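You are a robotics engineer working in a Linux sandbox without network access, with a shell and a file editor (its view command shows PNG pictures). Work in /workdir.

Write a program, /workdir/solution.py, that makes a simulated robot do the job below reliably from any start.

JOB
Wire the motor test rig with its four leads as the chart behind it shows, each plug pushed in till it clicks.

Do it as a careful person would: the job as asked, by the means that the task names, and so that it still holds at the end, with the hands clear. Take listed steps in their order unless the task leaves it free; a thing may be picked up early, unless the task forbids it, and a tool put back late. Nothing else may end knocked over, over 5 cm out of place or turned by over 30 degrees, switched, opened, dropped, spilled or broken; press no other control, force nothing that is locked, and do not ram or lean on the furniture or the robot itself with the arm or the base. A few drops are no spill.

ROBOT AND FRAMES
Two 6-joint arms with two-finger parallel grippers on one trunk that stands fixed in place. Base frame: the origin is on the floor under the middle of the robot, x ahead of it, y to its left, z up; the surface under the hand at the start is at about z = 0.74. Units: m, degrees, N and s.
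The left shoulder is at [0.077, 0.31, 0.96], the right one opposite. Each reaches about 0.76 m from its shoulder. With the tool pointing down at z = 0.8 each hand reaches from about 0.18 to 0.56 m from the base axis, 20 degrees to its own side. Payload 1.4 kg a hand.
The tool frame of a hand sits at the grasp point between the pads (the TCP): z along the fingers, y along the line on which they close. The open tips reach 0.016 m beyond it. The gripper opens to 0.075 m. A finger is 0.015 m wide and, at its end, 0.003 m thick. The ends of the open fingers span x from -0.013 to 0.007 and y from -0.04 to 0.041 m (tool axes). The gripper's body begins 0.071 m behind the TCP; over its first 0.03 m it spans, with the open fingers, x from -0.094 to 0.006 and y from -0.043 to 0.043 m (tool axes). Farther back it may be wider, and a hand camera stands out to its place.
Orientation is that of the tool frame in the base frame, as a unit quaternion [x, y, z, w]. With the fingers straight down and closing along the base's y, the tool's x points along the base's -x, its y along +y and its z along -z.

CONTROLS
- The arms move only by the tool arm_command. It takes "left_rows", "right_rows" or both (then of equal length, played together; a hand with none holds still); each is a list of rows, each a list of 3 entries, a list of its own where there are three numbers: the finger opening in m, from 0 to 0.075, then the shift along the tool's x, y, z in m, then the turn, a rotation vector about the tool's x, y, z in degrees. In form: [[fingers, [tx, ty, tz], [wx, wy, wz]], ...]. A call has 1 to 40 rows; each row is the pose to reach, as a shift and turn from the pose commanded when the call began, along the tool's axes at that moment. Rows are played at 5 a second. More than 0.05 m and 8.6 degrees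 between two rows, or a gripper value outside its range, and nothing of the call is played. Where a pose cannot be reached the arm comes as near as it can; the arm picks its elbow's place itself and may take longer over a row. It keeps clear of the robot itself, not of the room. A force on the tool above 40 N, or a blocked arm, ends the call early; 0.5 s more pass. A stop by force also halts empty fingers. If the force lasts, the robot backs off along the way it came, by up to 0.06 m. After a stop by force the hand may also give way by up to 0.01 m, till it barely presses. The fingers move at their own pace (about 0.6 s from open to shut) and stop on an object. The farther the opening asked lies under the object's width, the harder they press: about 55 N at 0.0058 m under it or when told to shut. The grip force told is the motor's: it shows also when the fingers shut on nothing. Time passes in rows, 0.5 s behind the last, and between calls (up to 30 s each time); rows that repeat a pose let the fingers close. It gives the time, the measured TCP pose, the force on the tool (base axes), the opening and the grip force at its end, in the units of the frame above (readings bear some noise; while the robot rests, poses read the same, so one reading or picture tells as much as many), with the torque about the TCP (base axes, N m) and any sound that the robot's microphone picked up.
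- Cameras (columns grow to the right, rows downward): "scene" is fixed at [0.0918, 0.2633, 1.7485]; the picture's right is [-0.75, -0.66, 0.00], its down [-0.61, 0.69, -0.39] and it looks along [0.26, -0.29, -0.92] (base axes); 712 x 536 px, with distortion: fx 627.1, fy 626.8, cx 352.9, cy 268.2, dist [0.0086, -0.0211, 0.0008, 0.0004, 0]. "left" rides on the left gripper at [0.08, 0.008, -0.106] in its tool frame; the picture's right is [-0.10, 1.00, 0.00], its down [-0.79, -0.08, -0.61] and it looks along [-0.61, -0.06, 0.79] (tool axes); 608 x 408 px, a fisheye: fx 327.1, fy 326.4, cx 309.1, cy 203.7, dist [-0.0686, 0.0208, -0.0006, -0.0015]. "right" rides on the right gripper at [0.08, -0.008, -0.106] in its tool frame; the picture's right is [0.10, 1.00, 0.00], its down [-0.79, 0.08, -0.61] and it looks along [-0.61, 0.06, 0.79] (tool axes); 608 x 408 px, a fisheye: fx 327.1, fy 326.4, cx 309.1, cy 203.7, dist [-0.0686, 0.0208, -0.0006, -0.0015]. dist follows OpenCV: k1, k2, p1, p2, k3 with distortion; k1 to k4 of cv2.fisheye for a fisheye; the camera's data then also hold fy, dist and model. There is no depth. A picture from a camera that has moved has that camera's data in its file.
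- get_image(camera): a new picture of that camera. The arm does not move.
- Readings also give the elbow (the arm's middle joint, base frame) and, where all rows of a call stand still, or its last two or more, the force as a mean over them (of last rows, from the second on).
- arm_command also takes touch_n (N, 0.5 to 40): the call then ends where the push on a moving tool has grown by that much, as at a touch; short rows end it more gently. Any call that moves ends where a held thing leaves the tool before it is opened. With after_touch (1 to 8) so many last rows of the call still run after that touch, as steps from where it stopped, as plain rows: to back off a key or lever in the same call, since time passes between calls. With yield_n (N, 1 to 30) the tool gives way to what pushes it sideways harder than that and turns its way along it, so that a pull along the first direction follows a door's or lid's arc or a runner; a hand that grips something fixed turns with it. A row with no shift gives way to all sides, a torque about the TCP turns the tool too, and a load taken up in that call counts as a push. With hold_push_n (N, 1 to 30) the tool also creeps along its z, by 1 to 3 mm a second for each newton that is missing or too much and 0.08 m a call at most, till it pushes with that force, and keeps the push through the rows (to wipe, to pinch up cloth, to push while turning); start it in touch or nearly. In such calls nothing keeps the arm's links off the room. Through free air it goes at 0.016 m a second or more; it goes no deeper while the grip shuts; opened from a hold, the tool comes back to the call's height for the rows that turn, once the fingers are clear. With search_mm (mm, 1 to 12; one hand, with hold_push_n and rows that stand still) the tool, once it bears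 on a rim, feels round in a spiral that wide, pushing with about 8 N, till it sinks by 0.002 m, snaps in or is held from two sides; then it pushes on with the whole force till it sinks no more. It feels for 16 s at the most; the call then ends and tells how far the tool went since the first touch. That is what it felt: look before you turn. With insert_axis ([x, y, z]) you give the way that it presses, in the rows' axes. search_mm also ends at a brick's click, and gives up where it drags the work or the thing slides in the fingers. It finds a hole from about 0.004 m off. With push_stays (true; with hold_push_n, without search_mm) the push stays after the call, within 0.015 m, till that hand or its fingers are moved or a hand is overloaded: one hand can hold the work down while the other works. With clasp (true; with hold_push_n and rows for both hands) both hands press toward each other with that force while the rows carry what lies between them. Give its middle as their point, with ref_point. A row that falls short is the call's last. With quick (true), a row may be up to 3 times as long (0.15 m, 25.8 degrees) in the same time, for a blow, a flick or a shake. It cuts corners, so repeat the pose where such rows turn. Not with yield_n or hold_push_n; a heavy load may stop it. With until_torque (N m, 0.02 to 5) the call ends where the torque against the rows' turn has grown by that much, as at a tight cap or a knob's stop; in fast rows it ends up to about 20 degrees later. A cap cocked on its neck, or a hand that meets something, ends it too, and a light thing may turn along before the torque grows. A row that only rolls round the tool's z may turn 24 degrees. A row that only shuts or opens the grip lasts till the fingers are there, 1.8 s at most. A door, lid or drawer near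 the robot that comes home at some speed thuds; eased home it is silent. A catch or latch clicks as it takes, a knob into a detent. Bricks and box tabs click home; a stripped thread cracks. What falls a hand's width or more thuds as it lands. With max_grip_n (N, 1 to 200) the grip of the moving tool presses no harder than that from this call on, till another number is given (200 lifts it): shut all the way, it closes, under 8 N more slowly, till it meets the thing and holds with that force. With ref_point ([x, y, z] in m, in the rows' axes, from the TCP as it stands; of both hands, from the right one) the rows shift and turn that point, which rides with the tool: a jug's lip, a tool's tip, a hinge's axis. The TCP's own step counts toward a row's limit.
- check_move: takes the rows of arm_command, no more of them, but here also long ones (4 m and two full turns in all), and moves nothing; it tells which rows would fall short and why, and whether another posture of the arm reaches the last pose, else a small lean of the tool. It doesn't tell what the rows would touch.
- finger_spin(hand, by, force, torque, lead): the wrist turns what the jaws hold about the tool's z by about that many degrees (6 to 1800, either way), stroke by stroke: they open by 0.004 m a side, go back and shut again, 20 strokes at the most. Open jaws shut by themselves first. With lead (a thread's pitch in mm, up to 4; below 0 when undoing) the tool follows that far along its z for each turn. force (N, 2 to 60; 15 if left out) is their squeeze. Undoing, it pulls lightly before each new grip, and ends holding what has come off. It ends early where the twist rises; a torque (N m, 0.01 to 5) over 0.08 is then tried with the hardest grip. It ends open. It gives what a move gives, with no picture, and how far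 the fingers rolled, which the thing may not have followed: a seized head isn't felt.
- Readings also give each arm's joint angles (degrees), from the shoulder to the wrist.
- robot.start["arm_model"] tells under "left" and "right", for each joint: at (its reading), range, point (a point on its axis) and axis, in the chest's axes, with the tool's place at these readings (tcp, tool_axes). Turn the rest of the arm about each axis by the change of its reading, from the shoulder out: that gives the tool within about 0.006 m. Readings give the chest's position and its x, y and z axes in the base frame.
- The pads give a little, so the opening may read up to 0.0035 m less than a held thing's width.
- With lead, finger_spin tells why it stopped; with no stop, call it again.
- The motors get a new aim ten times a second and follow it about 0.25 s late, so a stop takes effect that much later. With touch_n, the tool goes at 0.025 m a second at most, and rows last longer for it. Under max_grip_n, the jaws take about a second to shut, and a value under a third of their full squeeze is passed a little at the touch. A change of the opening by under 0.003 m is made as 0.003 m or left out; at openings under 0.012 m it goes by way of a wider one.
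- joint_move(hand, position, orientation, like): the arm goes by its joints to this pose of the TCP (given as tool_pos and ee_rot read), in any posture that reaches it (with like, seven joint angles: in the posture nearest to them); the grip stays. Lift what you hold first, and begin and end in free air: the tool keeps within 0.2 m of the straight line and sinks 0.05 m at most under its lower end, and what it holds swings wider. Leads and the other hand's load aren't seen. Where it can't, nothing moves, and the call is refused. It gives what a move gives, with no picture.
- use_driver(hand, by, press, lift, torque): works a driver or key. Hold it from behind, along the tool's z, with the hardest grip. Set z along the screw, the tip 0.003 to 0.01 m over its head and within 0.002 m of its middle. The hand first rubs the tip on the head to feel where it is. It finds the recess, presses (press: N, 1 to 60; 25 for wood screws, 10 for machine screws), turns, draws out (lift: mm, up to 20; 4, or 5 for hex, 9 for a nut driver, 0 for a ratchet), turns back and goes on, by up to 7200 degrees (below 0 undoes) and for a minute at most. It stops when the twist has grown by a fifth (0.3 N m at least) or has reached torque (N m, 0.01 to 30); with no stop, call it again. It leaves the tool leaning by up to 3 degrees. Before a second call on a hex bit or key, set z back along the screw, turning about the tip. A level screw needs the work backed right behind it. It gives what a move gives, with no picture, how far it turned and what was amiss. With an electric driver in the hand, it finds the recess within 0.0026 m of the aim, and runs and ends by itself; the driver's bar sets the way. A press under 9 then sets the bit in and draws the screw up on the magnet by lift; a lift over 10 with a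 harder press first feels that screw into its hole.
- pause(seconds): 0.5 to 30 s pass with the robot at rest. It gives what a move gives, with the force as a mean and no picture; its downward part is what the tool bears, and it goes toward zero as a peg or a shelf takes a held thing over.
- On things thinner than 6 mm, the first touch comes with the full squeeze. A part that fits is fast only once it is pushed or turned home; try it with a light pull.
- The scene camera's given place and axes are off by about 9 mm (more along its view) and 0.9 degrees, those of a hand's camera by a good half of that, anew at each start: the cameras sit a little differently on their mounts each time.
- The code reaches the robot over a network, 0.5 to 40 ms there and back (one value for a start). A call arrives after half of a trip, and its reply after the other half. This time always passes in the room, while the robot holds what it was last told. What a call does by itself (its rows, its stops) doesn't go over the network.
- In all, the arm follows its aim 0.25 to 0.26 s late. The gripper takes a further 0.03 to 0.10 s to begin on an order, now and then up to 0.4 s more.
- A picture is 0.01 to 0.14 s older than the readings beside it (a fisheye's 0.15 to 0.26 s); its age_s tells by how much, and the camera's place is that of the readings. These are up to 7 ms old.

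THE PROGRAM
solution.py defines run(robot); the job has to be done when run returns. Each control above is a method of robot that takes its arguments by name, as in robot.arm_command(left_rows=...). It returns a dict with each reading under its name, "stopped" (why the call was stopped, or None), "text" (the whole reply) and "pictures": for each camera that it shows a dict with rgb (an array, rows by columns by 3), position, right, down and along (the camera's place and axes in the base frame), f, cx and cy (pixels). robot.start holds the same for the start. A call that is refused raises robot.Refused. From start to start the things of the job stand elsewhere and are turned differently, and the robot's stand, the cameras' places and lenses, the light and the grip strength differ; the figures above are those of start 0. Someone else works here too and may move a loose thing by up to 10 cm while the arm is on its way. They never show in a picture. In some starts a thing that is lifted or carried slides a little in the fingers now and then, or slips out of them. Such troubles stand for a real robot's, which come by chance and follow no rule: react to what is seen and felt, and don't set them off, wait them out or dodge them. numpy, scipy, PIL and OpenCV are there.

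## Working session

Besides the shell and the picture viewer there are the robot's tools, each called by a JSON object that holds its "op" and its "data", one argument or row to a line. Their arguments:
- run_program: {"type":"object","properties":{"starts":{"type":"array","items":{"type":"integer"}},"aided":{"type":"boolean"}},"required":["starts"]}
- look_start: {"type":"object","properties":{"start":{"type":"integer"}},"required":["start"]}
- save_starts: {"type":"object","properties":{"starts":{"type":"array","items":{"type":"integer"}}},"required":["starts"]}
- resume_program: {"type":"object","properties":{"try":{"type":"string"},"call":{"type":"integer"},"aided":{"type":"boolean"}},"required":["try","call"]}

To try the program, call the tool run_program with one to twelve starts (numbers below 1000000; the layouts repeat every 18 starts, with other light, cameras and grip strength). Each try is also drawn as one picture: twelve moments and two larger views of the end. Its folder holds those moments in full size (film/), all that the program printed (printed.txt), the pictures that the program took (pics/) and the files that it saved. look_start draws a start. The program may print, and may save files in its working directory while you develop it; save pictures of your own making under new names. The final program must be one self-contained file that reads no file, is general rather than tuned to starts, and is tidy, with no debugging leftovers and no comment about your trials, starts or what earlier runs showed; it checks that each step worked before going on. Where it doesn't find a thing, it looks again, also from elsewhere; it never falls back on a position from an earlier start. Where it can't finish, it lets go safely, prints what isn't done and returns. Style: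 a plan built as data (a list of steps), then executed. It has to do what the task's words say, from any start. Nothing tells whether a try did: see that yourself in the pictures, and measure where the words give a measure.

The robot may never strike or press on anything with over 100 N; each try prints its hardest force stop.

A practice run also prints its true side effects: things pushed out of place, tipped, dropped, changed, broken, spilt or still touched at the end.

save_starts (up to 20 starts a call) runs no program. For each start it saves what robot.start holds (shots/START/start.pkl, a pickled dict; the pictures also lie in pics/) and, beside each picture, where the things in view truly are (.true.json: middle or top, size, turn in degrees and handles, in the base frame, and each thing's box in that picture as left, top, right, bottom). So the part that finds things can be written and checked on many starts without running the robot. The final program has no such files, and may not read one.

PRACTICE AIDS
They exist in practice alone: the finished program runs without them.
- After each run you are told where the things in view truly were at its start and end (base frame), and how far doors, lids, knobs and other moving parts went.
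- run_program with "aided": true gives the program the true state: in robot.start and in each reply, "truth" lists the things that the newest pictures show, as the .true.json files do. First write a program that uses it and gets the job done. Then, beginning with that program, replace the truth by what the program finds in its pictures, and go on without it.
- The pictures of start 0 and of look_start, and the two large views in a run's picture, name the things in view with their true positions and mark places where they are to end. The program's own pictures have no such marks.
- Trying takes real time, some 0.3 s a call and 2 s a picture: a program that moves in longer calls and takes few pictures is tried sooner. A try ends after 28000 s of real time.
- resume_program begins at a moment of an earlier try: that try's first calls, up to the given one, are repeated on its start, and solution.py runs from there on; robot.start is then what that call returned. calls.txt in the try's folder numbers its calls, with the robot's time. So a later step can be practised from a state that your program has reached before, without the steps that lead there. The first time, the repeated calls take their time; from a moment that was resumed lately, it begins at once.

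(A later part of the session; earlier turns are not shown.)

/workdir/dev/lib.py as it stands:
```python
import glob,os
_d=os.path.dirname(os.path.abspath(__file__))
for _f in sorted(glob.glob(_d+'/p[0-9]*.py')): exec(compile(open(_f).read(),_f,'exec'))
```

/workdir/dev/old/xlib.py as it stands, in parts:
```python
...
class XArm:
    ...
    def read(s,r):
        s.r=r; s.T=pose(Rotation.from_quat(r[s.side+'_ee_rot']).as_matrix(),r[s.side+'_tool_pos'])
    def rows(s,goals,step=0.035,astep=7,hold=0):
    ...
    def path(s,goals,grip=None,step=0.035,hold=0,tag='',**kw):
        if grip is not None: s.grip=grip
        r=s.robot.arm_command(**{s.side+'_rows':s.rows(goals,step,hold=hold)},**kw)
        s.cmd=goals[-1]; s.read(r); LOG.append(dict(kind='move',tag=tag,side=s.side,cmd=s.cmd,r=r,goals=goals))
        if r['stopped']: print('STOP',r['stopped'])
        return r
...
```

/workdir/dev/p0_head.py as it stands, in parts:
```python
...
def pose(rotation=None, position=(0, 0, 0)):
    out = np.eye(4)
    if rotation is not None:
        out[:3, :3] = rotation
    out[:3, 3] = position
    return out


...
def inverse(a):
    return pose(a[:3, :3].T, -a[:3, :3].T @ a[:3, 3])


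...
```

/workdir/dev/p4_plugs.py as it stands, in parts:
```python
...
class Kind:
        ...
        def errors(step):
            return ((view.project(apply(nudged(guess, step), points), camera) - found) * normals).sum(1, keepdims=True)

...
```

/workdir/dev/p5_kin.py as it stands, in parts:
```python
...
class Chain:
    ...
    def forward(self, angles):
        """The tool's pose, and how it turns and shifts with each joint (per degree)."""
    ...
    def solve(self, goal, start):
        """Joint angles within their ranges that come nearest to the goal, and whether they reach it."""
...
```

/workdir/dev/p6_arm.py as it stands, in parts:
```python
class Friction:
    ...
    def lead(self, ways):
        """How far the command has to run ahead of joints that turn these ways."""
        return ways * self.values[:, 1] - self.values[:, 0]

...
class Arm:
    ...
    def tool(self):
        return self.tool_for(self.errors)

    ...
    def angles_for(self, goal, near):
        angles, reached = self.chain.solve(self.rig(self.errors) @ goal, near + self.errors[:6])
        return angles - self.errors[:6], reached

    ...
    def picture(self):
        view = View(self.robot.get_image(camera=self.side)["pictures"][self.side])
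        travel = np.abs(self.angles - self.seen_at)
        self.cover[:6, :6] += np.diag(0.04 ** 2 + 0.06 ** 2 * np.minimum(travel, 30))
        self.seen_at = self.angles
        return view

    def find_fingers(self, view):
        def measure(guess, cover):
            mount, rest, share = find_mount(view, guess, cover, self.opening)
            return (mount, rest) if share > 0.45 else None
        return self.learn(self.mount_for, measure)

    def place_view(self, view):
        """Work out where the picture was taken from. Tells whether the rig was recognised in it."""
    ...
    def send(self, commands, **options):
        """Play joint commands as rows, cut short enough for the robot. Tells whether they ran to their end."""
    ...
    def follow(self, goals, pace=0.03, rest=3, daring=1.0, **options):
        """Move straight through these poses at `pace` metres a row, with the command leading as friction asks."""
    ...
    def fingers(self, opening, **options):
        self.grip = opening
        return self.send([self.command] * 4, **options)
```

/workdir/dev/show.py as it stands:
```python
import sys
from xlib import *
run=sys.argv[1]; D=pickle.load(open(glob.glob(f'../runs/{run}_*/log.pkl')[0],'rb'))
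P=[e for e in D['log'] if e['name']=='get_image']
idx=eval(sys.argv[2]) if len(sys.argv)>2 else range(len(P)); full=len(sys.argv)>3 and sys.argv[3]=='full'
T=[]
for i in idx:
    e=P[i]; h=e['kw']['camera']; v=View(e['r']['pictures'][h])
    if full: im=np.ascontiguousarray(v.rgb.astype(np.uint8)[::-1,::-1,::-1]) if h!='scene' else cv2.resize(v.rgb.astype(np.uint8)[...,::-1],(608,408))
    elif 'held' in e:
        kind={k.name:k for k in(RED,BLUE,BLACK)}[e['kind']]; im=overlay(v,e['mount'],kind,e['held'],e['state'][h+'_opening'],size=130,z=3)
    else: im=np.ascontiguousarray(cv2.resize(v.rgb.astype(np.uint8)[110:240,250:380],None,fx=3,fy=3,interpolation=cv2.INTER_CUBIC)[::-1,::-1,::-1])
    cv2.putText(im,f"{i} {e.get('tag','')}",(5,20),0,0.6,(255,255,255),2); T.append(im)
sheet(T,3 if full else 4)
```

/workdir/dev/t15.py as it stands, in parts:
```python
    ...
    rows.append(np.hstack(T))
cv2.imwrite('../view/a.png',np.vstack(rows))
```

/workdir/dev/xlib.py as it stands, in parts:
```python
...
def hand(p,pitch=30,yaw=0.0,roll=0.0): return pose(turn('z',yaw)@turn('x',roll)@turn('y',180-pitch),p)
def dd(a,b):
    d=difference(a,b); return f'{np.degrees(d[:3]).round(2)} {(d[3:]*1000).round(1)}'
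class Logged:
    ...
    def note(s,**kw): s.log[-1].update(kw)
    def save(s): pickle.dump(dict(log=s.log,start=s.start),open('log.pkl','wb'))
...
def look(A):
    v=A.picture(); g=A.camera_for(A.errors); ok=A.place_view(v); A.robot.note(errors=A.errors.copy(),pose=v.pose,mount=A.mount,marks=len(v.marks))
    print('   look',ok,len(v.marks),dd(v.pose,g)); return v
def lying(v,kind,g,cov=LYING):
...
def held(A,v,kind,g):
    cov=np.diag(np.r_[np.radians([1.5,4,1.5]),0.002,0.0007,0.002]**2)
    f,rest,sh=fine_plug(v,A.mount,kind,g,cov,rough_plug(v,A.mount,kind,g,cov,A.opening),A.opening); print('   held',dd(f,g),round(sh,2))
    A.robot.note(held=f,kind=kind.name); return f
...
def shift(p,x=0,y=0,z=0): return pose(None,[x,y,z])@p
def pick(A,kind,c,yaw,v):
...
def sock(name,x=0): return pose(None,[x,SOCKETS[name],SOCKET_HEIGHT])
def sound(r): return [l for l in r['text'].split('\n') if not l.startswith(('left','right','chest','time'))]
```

View /workdir/view/a.png

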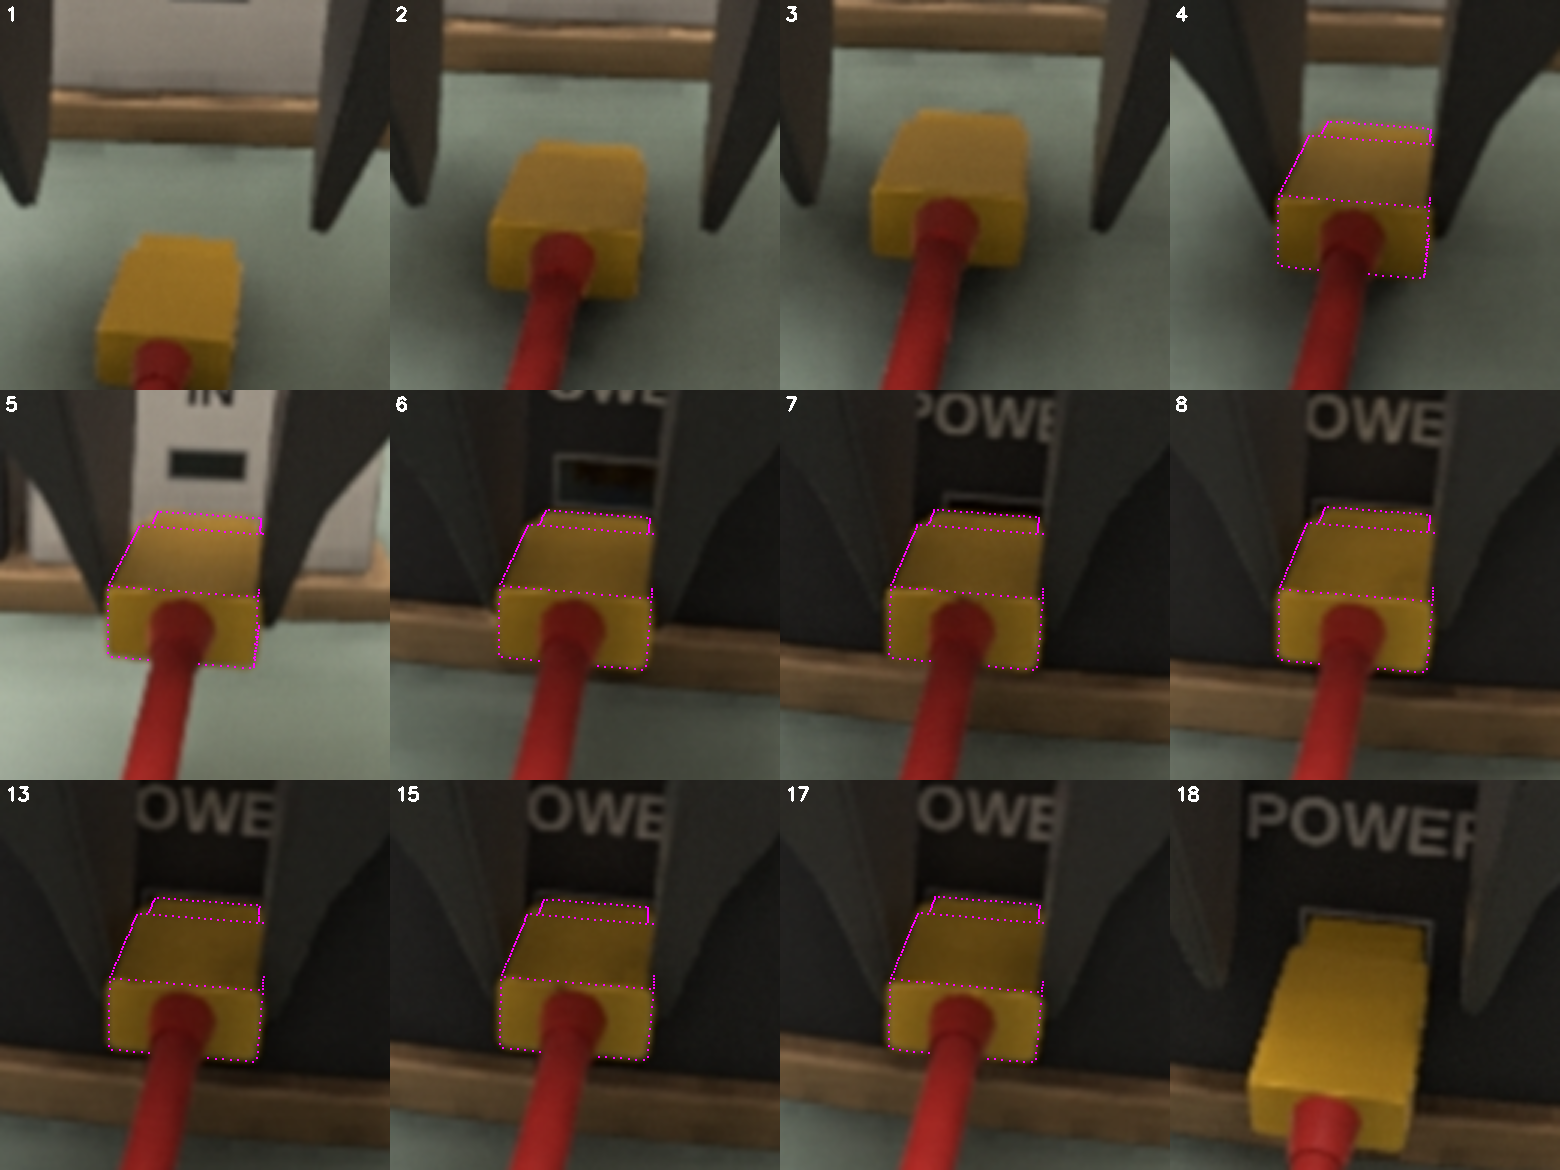

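```bash
cd /workdir/dev; cat > t17.py <<'E'
from xlib import *
from scipy.optimize import least_squares
D=pickle.load(open('../runs/006_start0/log.pkl','rb')); s=D['start']
class R: start=s
A=Arm(R,'right'); C=A.chain.forward(A.angles)[0]; rows=[]
for e in D['log']:
    if e['name']!='arm_command': continue
    r=e['kw']['right_rows'][-1]; C=C@pose(Rotation.from_rotvec(r[2],degrees=True).as_matrix(),r[1])
    A.read(e['r']); qc=A.chain.solve(C,A.angles)[0]; T,J=A.chain.forward(A.angles); J=np.degrees(J)
    F=np.array(e['r'].get('right_mean force',A.force)); M=np.array(e['r']['right_wrist_torque'])
    rows.append((np.radians(qc-A.angles),J,F,M))
    print(np.degrees(rows[-1][0]).round(2),F,M,(-J.T@np.r_[M,F]).round(2))
print(J.round(3)); print(A.angles)
for lam in (0.001,0.01,0.03,0.05,0.1):
  for w in (1,0.3,0.1,0.03):
    def res(x):
        o=[]
        for E,J,F,M in rows:
            W=np.diag([w,w,w,1,1,1]); Jw=W@J
            wr=W@np.linalg.solve(Jw@Jw.T+lam**2*np.eye(6),Jw@(-x[:6]*E+x[6:]))
            o.append(np.r_[(wr[3:]-F)/0.6,(wr[:3]-M)/0.05])
        return np.array(o)
    r=least_squares(lambda x:res(x).ravel(),np.r_[80,80,80,10,10,10,np.zeros(6)]); print(lam,w,r.x.round(1),res(r.x).std(0).round(2))
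E
python t17.py
```

```text
[-0.28  0.66  1.02 -0.76  0.56 -0.67] [-0.01  1.23  2.8 ] [ 0.05  0.13 -0.03] [-0.32  0.73  0.7  -0.02  0.3  -0.09]
[-0.31  0.96  0.19 -1.01  0.83 -0.78] [-0.21  1.26  2.85] [ 0.1   0.1  -0.04] [-0.37  0.84  0.71  0.24  0.25 -0.14]
[-0.26  1.    0.8  -1.24  0.93 -0.58] [0.64 1.31 3.7 ] [0.08 0.11 0.02] [-0.39  1.27  1.19  0.5   0.22 -0.09]
[ 0.2   1.01  0.65 -0.89  1.01  1.05] [0.74 0.11 4.1 ] [-0.03  0.13  0.14] [-0.11  1.28  1.07  0.41 -0.01  0.13]
[-0.09  0.84 -0.83  0.98  0.75  0.83] [-3.74 -1.15  2.52] [ 0.07 -0.05  0.09] [-0.03  0.06 -1.14 -0.58  0.    0.1 ]
[ 0.06 -1.45 -0.16  0.4  -0.61 -0.55] [-0.81 -0.4  -3.88] [-0.01 -0.01 -0.1 ] [ 0.16 -1.38 -1.23 -0.55 -0.02 -0.05]
[ 0.08 -1.41 -0.16  0.41 -0.47 -0.45] [ 0.54 -0.12 -0.79] [ 0.02 -0.05 -0.08] [ 0.16 -0.1   0.09  0.09 -0.07 -0.08]
[ 0.06 -1.4  -0.13  0.37 -0.48 -0.46] [ 0.31 -0.09  0.14] [ 0.02 -0.09 -0.1 ] [ 0.16  0.19  0.24  0.16 -0.09 -0.1 ]
[ 0.07 -1.55 -1.04  1.21 -0.46 -0.36] [-0.36 -1.18 -4.77] [ 0.06 -0.08 -0.07] [ 0.42 -1.48 -1.45 -0.5  -0.09 -0.04]
[-0.12  0.65 -0.97 -1.07 -0.71 -0.62] [-5.72 -3.35  1.57] [-0.06  0.07 -0.11] [ 0.22 -0.55 -2.28 -1.44 -0.17  0.08]
[-0.49  1.05 -1.14  0.7   0.63  0.75] [-6.47 -3.68  1.23] [ 0.06 -0.02  0.1 ] [ 0.02 -0.64 -2.5  -1.52 -0.02  0.21]
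[-0.19  1.37 -1.62  1.12  0.7   0.93] [-6.74 -3.88  1.08] [ 0.05 -0.04  0.11] [ 0.09 -0.75 -2.65 -1.6  -0.05  0.24]
[ 0.11  1.31 -1.44  0.96  0.65  0.59] [-7.22 -4.85  1.72] [ 0.05 -0.06  0.11] [ 0.36 -0.61 -2.79 -1.73 -0.19  0.28]
[ 0.09 -1.51  1.39 -1.15 -0.48 -0.63] [ 4.33  2.73 -0.81] [-0.04  0.05 -0.07] [-0.14  0.42  1.68  1.02  0.07 -0.16]
[-0.06 -0.76  0.03 -0.55 -0.49 -0.54] [ 0.81  1.2  -1.08] [-0.02  0.   -0.08] [-0.23 -0.26  0.19  0.19  0.09 -0.11]
[-0.38 -0.2  -0.85 -0.34 -0.48 -0.46] [-4.38 -0.82 -0.32] [ 0.03 -0.1  -0.11] [-0.44 -0.72 -1.61 -0.87  0.12 -0.07]
[-0.34  0.35 -1.43 -0.62  0.28 -0.5 ] [-7.13 -2.85 -0.22] [ 0.04 -0.06 -0.07] [-0.21 -1.25 -2.92 -1.67  0.05  0.05]
[-0.51  0.71 -1.74 -1.2   0.36 -0.61] [-9.61 -3.46  0.51] [ 0.02 -0.08 -0.11] [-0.42 -1.33 -3.65 -2.16  0.08  0.05]
[-0.79  1.14 -1.97 -2.35  0.41 -0.64] [-11.5   -3.46   2.23] [ 0.05 -0.09 -0.16] [-0.74 -0.84 -3.76 -2.39  0.18 -0.01]
[-1.    1.51 -2.13 -3.45  0.66 -0.62] [-13.61  -3.68   4.18] [ 0.05 -0.18 -0.09] [-1.13 -0.24 -3.86 -2.63  0.25  0.06]
[-1.16  1.93 -2.26 -4.77  1.1  -0.65] [-14.73  -3.95   5.22] [ 0.04 -0.19 -0.13] [-1.2   0.04 -3.97 -2.84  0.25  0.04]
[-1.27  2.14 -1.79 -7.33  1.78 -0.63] [-17.61  -4.43   8.15] [ 0.12 -0.25 -0.16] [-1.54  0.95 -4.08 -3.27  0.38 -0.01]
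[-1.68  2.73 -2.47 -8.53  1.74 -0.99] [-18.75  -4.44   9.2 ] [ 0.13 -0.23 -0.13] [-1.79  1.22 -4.18 -3.52  0.48  0.01]
[-1.68  2.71 -2.44 -8.52  1.77 -0.87] [-19.15  -4.8    9.38] [ 0.15 -0.23 -0.15] [-1.7   1.23 -4.31 -3.62  0.46 -0.  ]
[-1.34  1.93 -1.7  -6.62  1.69 -0.87] [-15.11  -2.55   7.04] [-0.06 -0.35 -0.23] [-1.74  1.04 -3.14 -2.6   0.27 -0.06]
[ 0.38 -1.4  -0.65  0.4   0.54  0.68] [-0.49 -1.39 -3.71] [ 0.02 -0.06  0.06] [ 0.41 -1.65 -1.43 -0.46 -0.09  0.1 ]
[[ 0.    -0.479 -0.479 -0.479 -0.784  0.495]
 [ 0.     0.878  0.878  0.878 -0.428  0.004]
 [ 1.     0.     0.    -0.    -0.449 -0.869]
 [-0.199 -0.084 -0.287 -0.204  0.072 -0.   ]
 [ 0.407 -0.046 -0.157 -0.111 -0.15   0.044]
 [ 0.    -0.433 -0.306 -0.072  0.018  0.   ]]
[ 28.64554696  28.71730691  97.07736044  27.53380228 103.49223988  25.30560286]
0.001 1 [32.6 35.5  2.4  4.   1.9  4.9  0.1  0.8  1.9  1.1 -0.1 -0. ] [7.98 2.63 2.98 3.03 5.21 1.24]
0.001 0.3 [32.6 35.5  2.4  4.   1.9  4.9  0.1  0.8  1.9  1.1 -0.1 -0. ] [7.98 2.63 2.98 3.03 5.21 1.24]
0.001 0.1 [32.6 35.5  2.4  4.   1.9  4.9  0.1  0.8  1.9  1.1 -0.1 -0. ] [7.98 2.63 2.98 3.03 5.21 1.24]
0.001 0.03 [32.7 35.6  2.5  4.1  1.9  4.9  0.1  0.8  1.9  1.1 -0.1 -0. ] [7.96 2.63 2.97 3.03 5.2  1.24]
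0.01 1 [32.6 35.5  2.5  4.1  1.9  4.9  0.1  0.8  1.9  1.1 -0.1 -0. ] [7.97 2.63 2.97 3.03 5.21 1.24]
0.01 0.3 [32.7 35.6  2.5  4.1  1.9  4.9  0.1  0.8  1.9  1.1 -0.1 -0. ] [7.96 2.63 2.97 3.03 5.2  1.24]
0.01 0.1 [33.2 36.5  3.1  4.2  1.9  5.1  0.1  0.8  1.9  1.1 -0.1 -0. ] [7.87 2.6  2.92 3.02 5.16 1.23]
0.01 0.03 [38.7 42.5 10.2  5.6  2.7  7.1  0.1  0.7  1.7  1.  -0.1 -0. ] [6.96 2.37 2.67 2.92 4.77 1.15]
0.03 1 [32.8 36.   3.1  4.1  1.8  5.1  0.1  0.7  1.9  1.1 -0.1 -0. ] [7.96 2.61 2.96 3.01 5.2  1.25]
0.03 0.3 [33.3 36.9  3.6  4.2  1.9  5.3  0.1  0.7  1.9  1.1 -0.1 -0. ] [7.87 2.59 2.9  3.01 5.17 1.24]
0.03 0.1 [37.8 42.2  9.3  5.4  2.5  6.9  0.1  0.7  1.8  1.  -0.1 -0. ] [7.12 2.4  2.66 2.94 4.86 1.17]
0.03 0.03 [64.3 39.1 66.7 13.5  7.8 17.7 -0.1  0.4  0.8  0.7 -0.  -0.1] [2.98 1.46 2.41 2.26 3.6  0.81]
0.05 1 [33.  36.9  4.3  4.2  1.8  5.4  0.1  0.7  1.9  1.1 -0.1 -0. ] [7.94 2.59 2.93 2.99 5.2  1.26]
0.05 0.3 [34.5 39.2  6.1  4.6  2.   6.   0.1  0.7  1.9  1.1 -0.1 -0. ] [7.68 2.52 2.79 2.98 5.11 1.24]
0.05 0.1 [46.2 47.  23.3  7.3  3.8  9.8  0.   0.6  1.6  1.  -0.  -0. ] [5.94 2.12 2.52 2.8  4.52 1.09]
0.05 0.03 [ 71.1  32.8 100.4  19.    8.   31.9  -0.1   0.2   0.5   0.3   0.   -0. ] [1.7  1.06 2.55 1.52 2.37 0.72]
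0.1 1 [34.  39.  11.7  4.4  1.9  7.1  0.1  0.4  2.   1.  -0.1 -0. ] [7.83 2.47 2.96 2.89 5.25 1.38]
0.1 0.3 [40.7 46.7 20.3  5.9  2.5  9.   0.1  0.4  1.8  1.  -0.  -0. ] [6.88 2.26 2.47 2.91 5.08 1.31]
0.1 0.1 [68.6 49.2 81.9 13.   7.2 19.8 -0.1  0.3  0.9  0.7  0.  -0. ] [2.98 1.4  2.35 2.25 3.65 0.85]
0.1 0.03 [ 70.8  34.8 122.4  27.8   8.3  88.7  -0.   -0.1   0.9  -0.8   0.2   0.2] [1.52 1.02 2.3  1.19 2.38 0.85]
```

```bash
cd /workdir/dev; python - <<'E' 2>&1 | tail -12
exec(open('t17.py').read().split('for lam in')[0])
print('----')
for lam in (0.001,0.03,0.1):
    def res(x):
        return np.array([(np.linalg.solve(J[3:]@J[3:].T+lam**2*np.eye(3),J[3:]@(-x[:6]*E+x[6:]))-F)/0.6 for E,J,F,M in rows])
    r=least_squares(lambda x:np.r_[res(x).ravel(),x[6:]],np.r_[80,80,80,10,10,10,np.zeros(6)]); print(lam,r.x.round(1),res(r.x).std(0).round(2))
K=r.x[:6]
X=np.array([np.r_[np.degrees(E),1] for E,J,F,M in rows[9:25]]); Y=np.array([np.r_[F,M] for E,J,F,M in rows[9:25]])
c=np.linalg.lstsq(X,Y,rcond=None)[0]; print(c.T.round(3)); print((Y-X@c).std(0))
E
```

```text
[ 28.64554696  28.71730691  97.07736044  27.53380228 103.49223988  25.30560286]
----
0.001 [ 65.7  23.7  99.1  29.   14.9 132.2  -0.3   0.    1.   -0.6  -0.3   0.1] [1.54 1.17 2.55]
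0.03 [ 65.9  24.4 100.7  29.3  15.2 133.5  -0.2   0.    1.   -0.6  -0.3   0.1] [1.54 1.17 2.52]
0.1 [ 67.8  31.9 116.   32.5  17.7 145.6  -0.2  -0.    1.   -0.6  -0.2   0. ] [1.48 1.12 2.28]
[[ 0.722 -1.801  2.631  0.214 -1.336  1.621 -1.392]
 [-1.568 -2.21   0.662 -0.228  0.045  0.611 -1.069]
 [ 0.244  2.119  0.867 -0.832 -0.397  0.725  0.444]
 [ 0.107 -0.209 -0.204 -0.093 -0.057  0.294 -0.055]
 [ 0.073  0.038  0.021 -0.01  -0.129  0.062  0.003]
 [ 0.068 -0.028 -0.029 -0.02  -0.02   0.199 -0.01 ]]
[0.68017647 0.44334546 0.21052878 0.02923623 0.04094317 0.02949307]
```

```bash
cd /workdir; cat >> dev/xlib.py <<'E'
KP=np.radians([80,80,80,10,10,10])
def press(A,goal,F,point,rows=3):
    q=A.angles_for(goal,A.angles)[0]; q2=A.angles_for(shift(goal,x=0.002),q)[0]
    T,J=A.chain.forward(q+A.errors[:6]); J=np.degrees(J); Rr=A.rig(A.errors)[:3,:3]
    f=Rr@np.array([F,0,0]); m=np.cross(T[:3,:3]@point,f)
    tau=J.T@np.r_[m,f]
    ways=np.clip((q2-q)/0.05,-1,1)
    c=q+A.friction.lead(ways)+tau/KP
    return A.send([A.command+(c-A.command)*k for k in (0.5,1)]+[c]*rows)
def approach(A,kind,h,S,dy=0,dz=0):
    n=kind.nose[0]; tgt=lambda x:shift(sock(S,x),y=dy,z=dz)@inverse(h)
    A.follow([shift(tgt(-n-0.03),z=0.02),tgt(-n-0.022)],pace=0.02,rest=5); v=look(A); h=held(A,v,kind,h)
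    for x in (0.010,0.005,0.002):
        A.follow([tgt(-n-x)],pace=0.004,rest=3); v=look(A); h=held(A,v,kind,h); print('at',dd(A.tool@h,sock(S)))
    return h
def insert(A,kind,h,S,top=30):
    for F in range(0,top+1,3):
        x=min((A.tool@h)[0,3]+0.003,0)
        press(A,sock(S,x)@inverse(h),F,h[:3,3]); 
        v=A.picture(); A.place_view(v); A.robot.note(mount=A.mount); h2=held(A,v,kind,h); print('F',F,A.force,sound(A.reply),dd(A.tool@h2,sock(S)))
        if A.reply['stopped'] or 'click' in A.reply['text']: break
    press(A,A.tool,0,h[:3,3]); print('eased',A.force,dd(A.tool@h2,sock(S)))
    A.fingers(0.035); v=look(A)
    A.follow([shift(A.tool,x=-0.01,z=0.06)],rest=4); return look(A)
E
sed -i "s/; print('   held',dd(f,g),round(sh,2))//; s/    print('   look',ok,len(v.marks),dd(v.pose,g)); return v/    return v/" dev/xlib.py
cat > solution.py <<'E'
import sys; sys.path.insert(0,'/workdir/dev')
from xlib import *
def run(robot):
    robot=Logged(robot)
    try: work(robot)
    finally: robot.save()
def work(robot):
    A=Arm(robot,'right'); kind=RED
    A.grip=0.04; A.follow([hand([-0.16,-0.15,0.18],8)],rest=6)
    v=A.picture(); print(A.find_fingers(v),A.place_view(v))
    h=pick(A,BLUE,[0.37,-0.094,0.746],8,v)
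    S='DRIVER SIGNAL'; h=approach(A,BLUE,h,S); insert(A,BLUE,h,S)
    A.grip=0.04; A.follow([hand([-0.16,-0.15,0.18],8)],rest=6); v=look(A)
    h=pick(A,kind,[0.392,-0.221,0.745],-7,v)
    S='DRIVER POWER'; h=approach(A,kind,h,S); insert(A,kind,h,S)
E
```

```text
(no output)
```

{"op": "run_program", "data": {
  "starts": [0],
  "aided": true
}}

```text
start 0: the program ran to its end; ended at 92 s after 90 calls; force stops 0; side effects: none; picture: runs/007_start0/film.png
truly, at the start (base frame, m): red lead middle [0.333, 0.035, 0.743]; red lead plug middle [0.436, 0.068, 0.745], turned -87.0 degrees; red lead plug middle [0.438, 0.01, 0.745], turned -87.0 degrees; red lead middle [0.285, -0.237, 0.743]; red lead plug middle [0.392, -0.221, 0.745], turned -97.0 degrees; red lead plug middle [0.385, -0.279, 0.745], turned -97.0 degrees; blue lead middle [0.269, -0.138, 0.743]; blue lead plug middle [0.37, -0.094, 0.746], turned -82.0 degrees; blue lead plug middle [0.379, -0.152, 0.746], turned -82.0 degrees; black lead middle [0.272, 0.209, 0.743]; black lead plug middle [0.38, 0.202, 0.745], turned -110.0 degrees; black lead plug middle [0.361, 0.147, 0.745], turned -109.0 degrees; arm board middle [0.397, -0.425, 0.748], turned -90.0 degrees; orange motor arm middle [0.3, -0.423, 0.771], turned -88.0 degrees; blue motor arm middle [0.365, -0.423, 0.771], turned -89.0 degrees; orange motor arm middle [0.429, -0.423, 0.771], turned -91.0 degrees
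truly, at the end (base frame, m): red lead middle [0.333, 0.035, 0.743]; red lead plug middle [0.436, 0.068, 0.745], turned -87.0 degrees; red lead plug middle [0.438, 0.01, 0.745], turned -87.0 degrees; red lead middle [0.342, -0.137, 0.745]; red lead plug middle [0.464, -0.122, 0.753], turned -100.0 degrees; red lead plug middle [0.39, -0.253, 0.745], turned -142.0 degrees; blue lead middle [0.335, -0.058, 0.743]; blue lead plug middle [0.459, -0.065, 0.746], turned -108.0 degrees; blue lead plug middle [0.39, -0.159, 0.746], turned -128.0 degrees; black lead middle [0.272, 0.209, 0.743]; black lead plug middle [0.38, 0.202, 0.745], turned -110.0 degrees; black lead plug middle [0.361, 0.147, 0.745], turned -109.0 degrees; arm board middle [0.397, -0.425, 0.748], turned -90.0 degrees; orange motor arm middle [0.429, -0.423, 0.771], turned -91.0 degrees; blue motor arm middle [0.494, -0.423, 0.771], turned -92.0 degrees; blue motor arm middle [0.365, -0.423, 0.771], turned -89.0 degrees
True True
   plug [ 0.02 -0.16  0.23] [-0.7 -1.5  0.1] 0.64
   plug [ 0.03 -0.36 -0.21] [-0.8  0.2 -0.3] 0.39
down [ 0.29 -0.4  -0.21] [3.  0.7 5. ] [1.1 0.2 4.4]
   plug [ 0.04 -0.32  0.36] [ 0.   0.2 -0.2] 0.47
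settled [ 0.07  0.16 -0.03] [-0.1 -0.8 -0.2] [-0.7 -0.8  2.5]
grip 0.0103 55.1
at [-0.02 -0.9   0.19] [-25.7  -0.1   3.3]
at [ 0.05 -0.08 -0.48] [-19.   -0.4   0.8]
at [-0.53  1.07  0.33] [-19.3  -0.6  -2. ]
F 0 [-6.3 -3.4  1.5] [] [-0.59  1.19  0.31] [-19.6  -0.5  -1.9]
F 3 [-7.  -2.6  2. ] [] [-0.58  1.14  0.26] [-19.6  -0.5  -1.9]
F 6 [-9.8 -1.5  1.7] [] [-0.54  1.14  0.34] [-19.3  -0.5  -2.1]
F 9 [-17.   -3.9   1.8] [] [-0.6   1.1   0.35] [-19.2  -0.4  -2.1]
F 12 [-18.9  -2.7   1.5] [] [-0.51  0.97  0.32] [-19.3  -0.5  -2. ]
F 15 [-21.2  -2.4   1.5] [] [-0.55  1.25  0.3 ] [-19.4  -0.4  -2.1]
F 18 [-23.4  -1.8   1.4] [] [-0.57  1.04  0.33] [-19.   -0.4  -2.2]
F 21 [-27.8  -5.1   0.7] [] [-0.54  0.94  0.26] [-19.   -0.6  -2.3]
F 24 [ 0.5  1.1 -1.1] ['stops so far: 1', 'stopped in row 5 (right hand): the arm was blocked; the commanded pose is now the measured one'] [-0.48  1.45  0.55] [-20.3  -0.5  -2.1]
eased [-8.9 -3.6  1.8] [-0.81  2.03  0.44] [-21.7  -2.5  -4.6]
   plug [0.02 0.23 0.11] [ 0.2  0.4 -0.1] 0.58
   plug [ 0.26  0.15 -0.34] [ 0.2 -0.1 -1.3] 0.55
down [ 0.06 -0.08  0.08] [2.  1.5 3. ] [-0.2 -0.3  3.5]
   plug [-0.11 -0.39 -0.32] [-1.   0.6 -0.5] 0.52
settled [ 0.06 -0.12  0.31] [0.4 1.7 0.1] [ 1.8 -1.2 -0.9]
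grip 0.0198 55.0
at [ 0.25  0.21 -0.15] [-22.5  -2.8   0.1]
at [ 0.09 -0.04  0.11] [-18.5  -0.5   0.6]
at [-0.1   0.07 -0.09] [-15.4  -0.8  -1.4]
F 0 [-7.9 -4.   1.3] ['stops so far: 1'] [-0.31  0.54  0.15] [-14.7  -0.7  -1.4]
F 3 [-10.9  -3.2   2.4] ['stops so far: 1'] [-0.59  0.73  0.34] [-14.5  -0.9  -1.4]
F 6 [-13.   -3.2   1.9] ['stops so far: 1'] [-0.79  0.75  0.38] [-14.6  -0.8  -1.3]
F 9 [-15.2  -3.    2.1] ['stops so far: 1'] [-0.77  0.67  0.46] [-14.6  -0.8  -1.4]
F 12 [-18.5  -2.1   1.1] ['stops so far: 1'] [-0.81  0.72  0.57] [-14.5  -0.8  -1.4]
F 15 [-22.2  -2.4   2.1] ['stops so far: 1'] [-0.86  0.7   0.61] [-14.4  -0.9  -1.4]
F 18 [-25.9  -3.3   2.2] ['stops so far: 1'] [-0.67  0.68  0.5 ] [-14.3  -0.8  -1.4]
F 21 [ 0.3  1.2 -0.1] ['stops so far: 2', 'stopped in row 5 (right hand): the arm was blocked; the commanded pose is now the measured one'] [-0.61  1.07  0.59] [-15.2  -1.   -1.4]
eased [-8.5 -3.5  1.7] [-0.79  1.55  0.77] [-16.2  -1.7  -2.5]
```

```bash
cd /workdir/dev; python show.py 007 "[1,3,5,6,7,8,9,12,17,27,28,35]"
```

```text
(no output)
```

View /workdir/view/a.png

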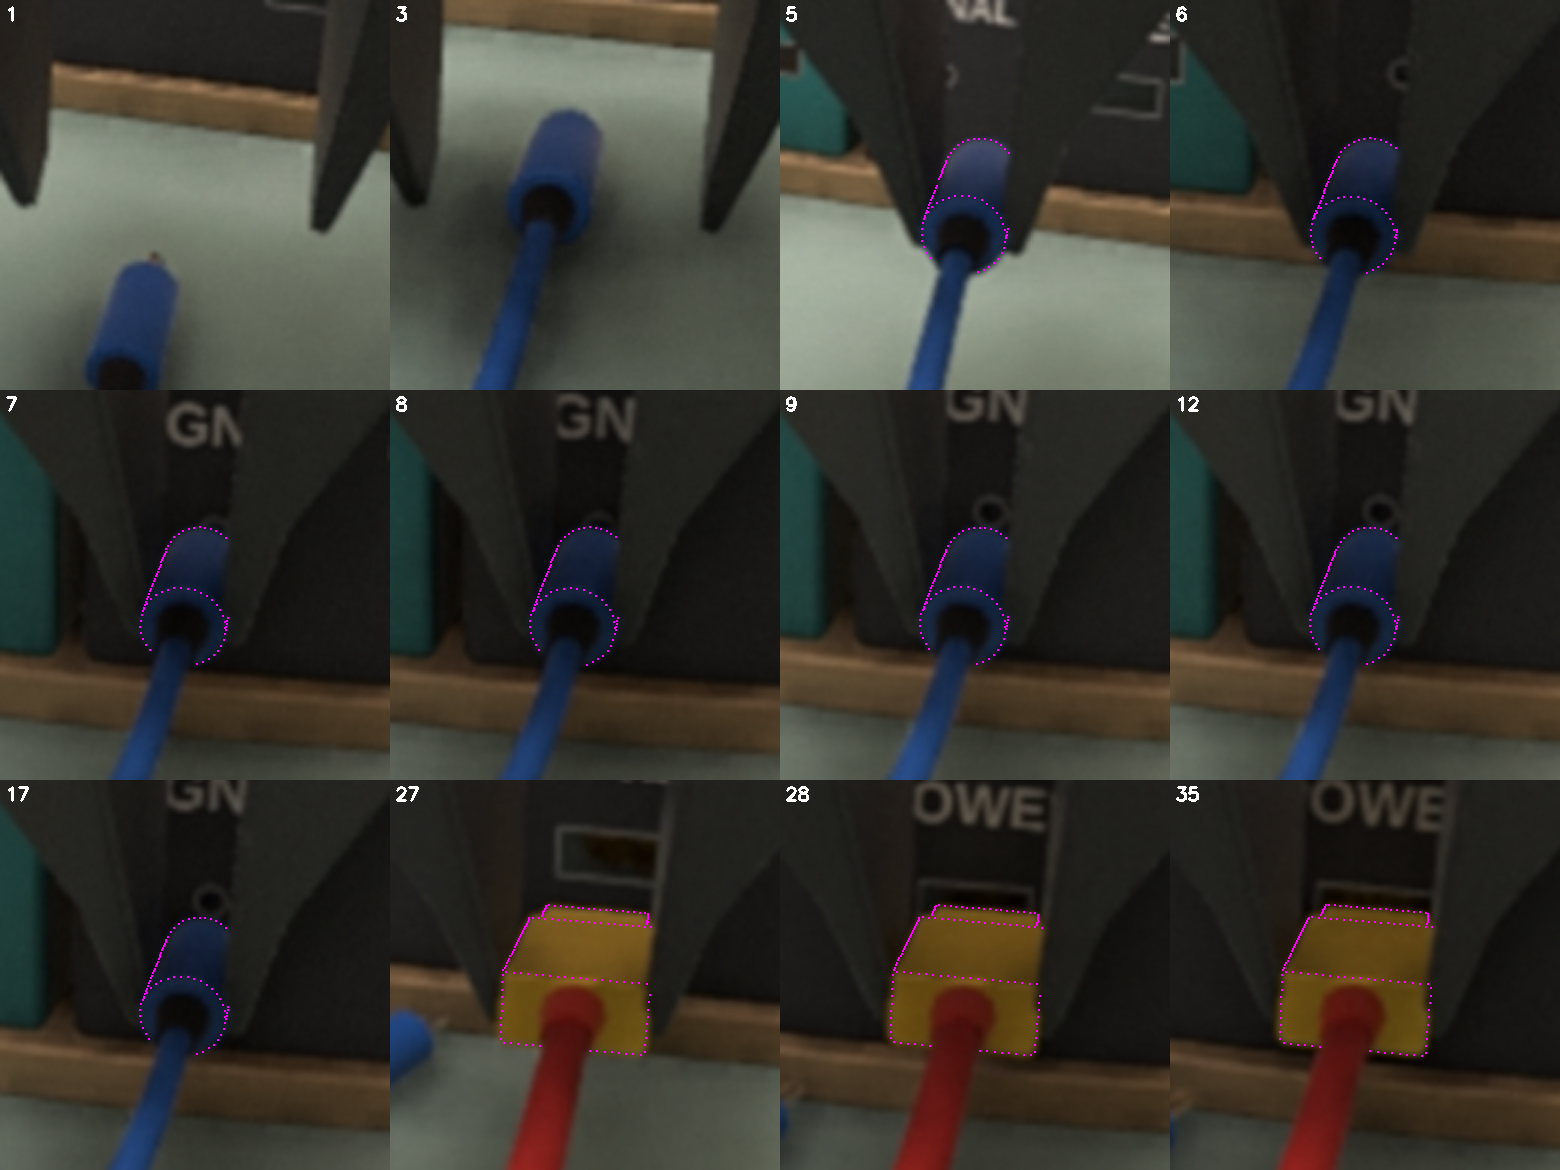

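```bash
cd /workdir; cat > solution.py <<'E'
import sys; sys.path.insert(0,'/workdir/dev')
from xlib import *
def run(robot):
    robot=Logged(robot)
    try: work(robot)
    finally: robot.save()
def work(robot):
    rng=np.random.default_rng(2)
    arms={h:Arm(robot,h) for h in('left','right')}
    arms['left'].follow([hand([-0.2,0.38,0.2],8)])
    for h,sg in(('right',-1),('left',1)):
        A=arms[h]; robot.tag='cal'
        A.grip=0.04; A.follow([hand([-0.16,0.15*sg,0.18],8)],rest=6)
        v=A.picture(); print(A.find_fingers(v),A.place_view(v))
        A.grip=0.0
        for k in range(36):
            y=sg*(-0.08+0.33*k/35)
            if k%2: g=hand([rng.uniform(-0.06,-0.035),y,rng.uniform(0.05,0.08)],rng.uniform(25,42),rng.uniform(-30,30))
            else: g=hand([rng.uniform(-0.09,-0.04),y,rng.uniform(0.045,0.08)],rng.uniform(0,25),rng.uniform(-40,40))
            if not A.angles_for(g,A.angles)[1]: print('skip',k); continue
            A.follow([g],rest=6); look(A)
        if h=='right':
            A.follow([hand([-0.06,-0.08,0.055],35)],rest=6); robot.tag='fr'
            for d in (1,-1,1):
                ways=d*np.array([1,1,-1,1,1,1.])
                c=A.angles+0.6*A.friction.lead(ways)
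                for k in range(26):
                    A.send([c+ways*k*np.array([.03,.07,.07,.06,.06,.06])]*2); robot.note(cmd=A.command,q=A.angles)
                    if k%3==0: look(A)
            A.follow([hand([-0.16,-0.3,0.2],8)])
E
```

```text
(no output)
```

{"op": "run_program", "data": {
  "starts": [0],
  "aided": true
}}

```text
start 0: the program ran to its end; ended at 302 s after 250 calls; force stops 0; side effects: none; picture: runs/008_start0/film.png
truly, at the start (base frame, m): red lead middle [0.333, 0.035, 0.743]; red lead plug middle [0.436, 0.068, 0.745], turned -87.0 degrees; red lead plug middle [0.438, 0.01, 0.745], turned -87.0 degrees; red lead middle [0.285, -0.237, 0.743]; red lead plug middle [0.392, -0.221, 0.745], turned -97.0 degrees; red lead plug middle [0.385, -0.279, 0.745], turned -97.0 degrees; blue lead middle [0.269, -0.138, 0.743]; blue lead plug middle [0.37, -0.094, 0.746], turned -82.0 degrees; blue lead plug middle [0.379, -0.152, 0.746], turned -82.0 degrees; black lead middle [0.272, 0.209, 0.743]; black lead plug middle [0.38, 0.202, 0.745], turned -110.0 degrees; black lead plug middle [0.361, 0.147, 0.745], turned -109.0 degrees; arm board middle [0.397, -0.425, 0.748], turned -90.0 degrees; orange motor arm middle [0.3, -0.423, 0.771], turned -88.0 degrees; blue motor arm middle [0.365, -0.423, 0.771], turned -89.0 degrees; orange motor arm middle [0.429, -0.423, 0.771], turned -91.0 degrees
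truly, at the end (base frame, m): red lead middle [0.333, 0.035, 0.743]; red lead plug middle [0.436, 0.068, 0.745], turned -87.0 degrees; red lead plug middle [0.438, 0.01, 0.745], turned -87.0 degrees; red lead middle [0.285, -0.237, 0.743]; red lead plug middle [0.392, -0.221, 0.745], turned -97.0 degrees; red lead plug middle [0.385, -0.279, 0.745], turned -97.0 degrees; blue lead middle [0.269, -0.138, 0.743]; blue lead plug middle [0.37, -0.094, 0.746], turned -82.0 degrees; blue lead plug middle [0.379, -0.152, 0.746], turned -82.0 degrees; black lead middle [0.272, 0.209, 0.743]; black lead plug middle [0.38, 0.202, 0.745], turned -110.0 degrees; black lead plug middle [0.361, 0.147, 0.745], turned -109.0 degrees; blue motor arm middle [0.365, -0.423, 0.771], turned -89.0 degrees; orange motor arm middle [0.3, -0.423, 0.771], turned -88.0 degrees; arm board middle [0.397, -0.425, 0.748], turned -90.0 degrees; orange motor arm middle [0.429, -0.423, 0.771], turned -91.0 degrees
True True
True True
skip 0
skip 4
skip 6
```

```bash
cd /workdir/dev; cat > t18.py <<'E'
from xlib import *
D=pickle.load(open('../runs/008_start0/log.pkl','rb'))
L=[e for e in D['log'] if e['tag']=='fr' and 'cmd' in e]
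C=np.array([e['cmd'] for e in L]); Q=np.array([e['q'] for e in L])
im=np.full((700,1500,3),255,np.uint8)
for j in range(6):
    ox,oy=(j%3)*500+20,(j//3)*350+175
    cv2.line(im,(ox,oy),(ox+470,oy),(200,200,200))
    for s in (-1,-0.5,0.5,1): cv2.line(im,(ox,int(oy-s*150)),(ox+470,int(oy-s*150)),(235,235,235))
    m=Q[:,j].mean()
    for k in range(len(L)):
        cv2.circle(im,(ox+k*6,int(oy-(Q[k,j]-m)*150)),2,(0,0,255),-1)
        cv2.circle(im,(ox+k*6,int(oy-(C[k,j]-Q[k,j])*75)),2,(255,0,0),-1)
    cv2.putText(im,f'j{j+1} red q (150px/deg) blue lead (75px/deg)',(ox,oy-160),0,0.5,(0,0,0))
cv2.imwrite('../view/a.png',im)
E
python t18.py
```

```text
(no output)
```

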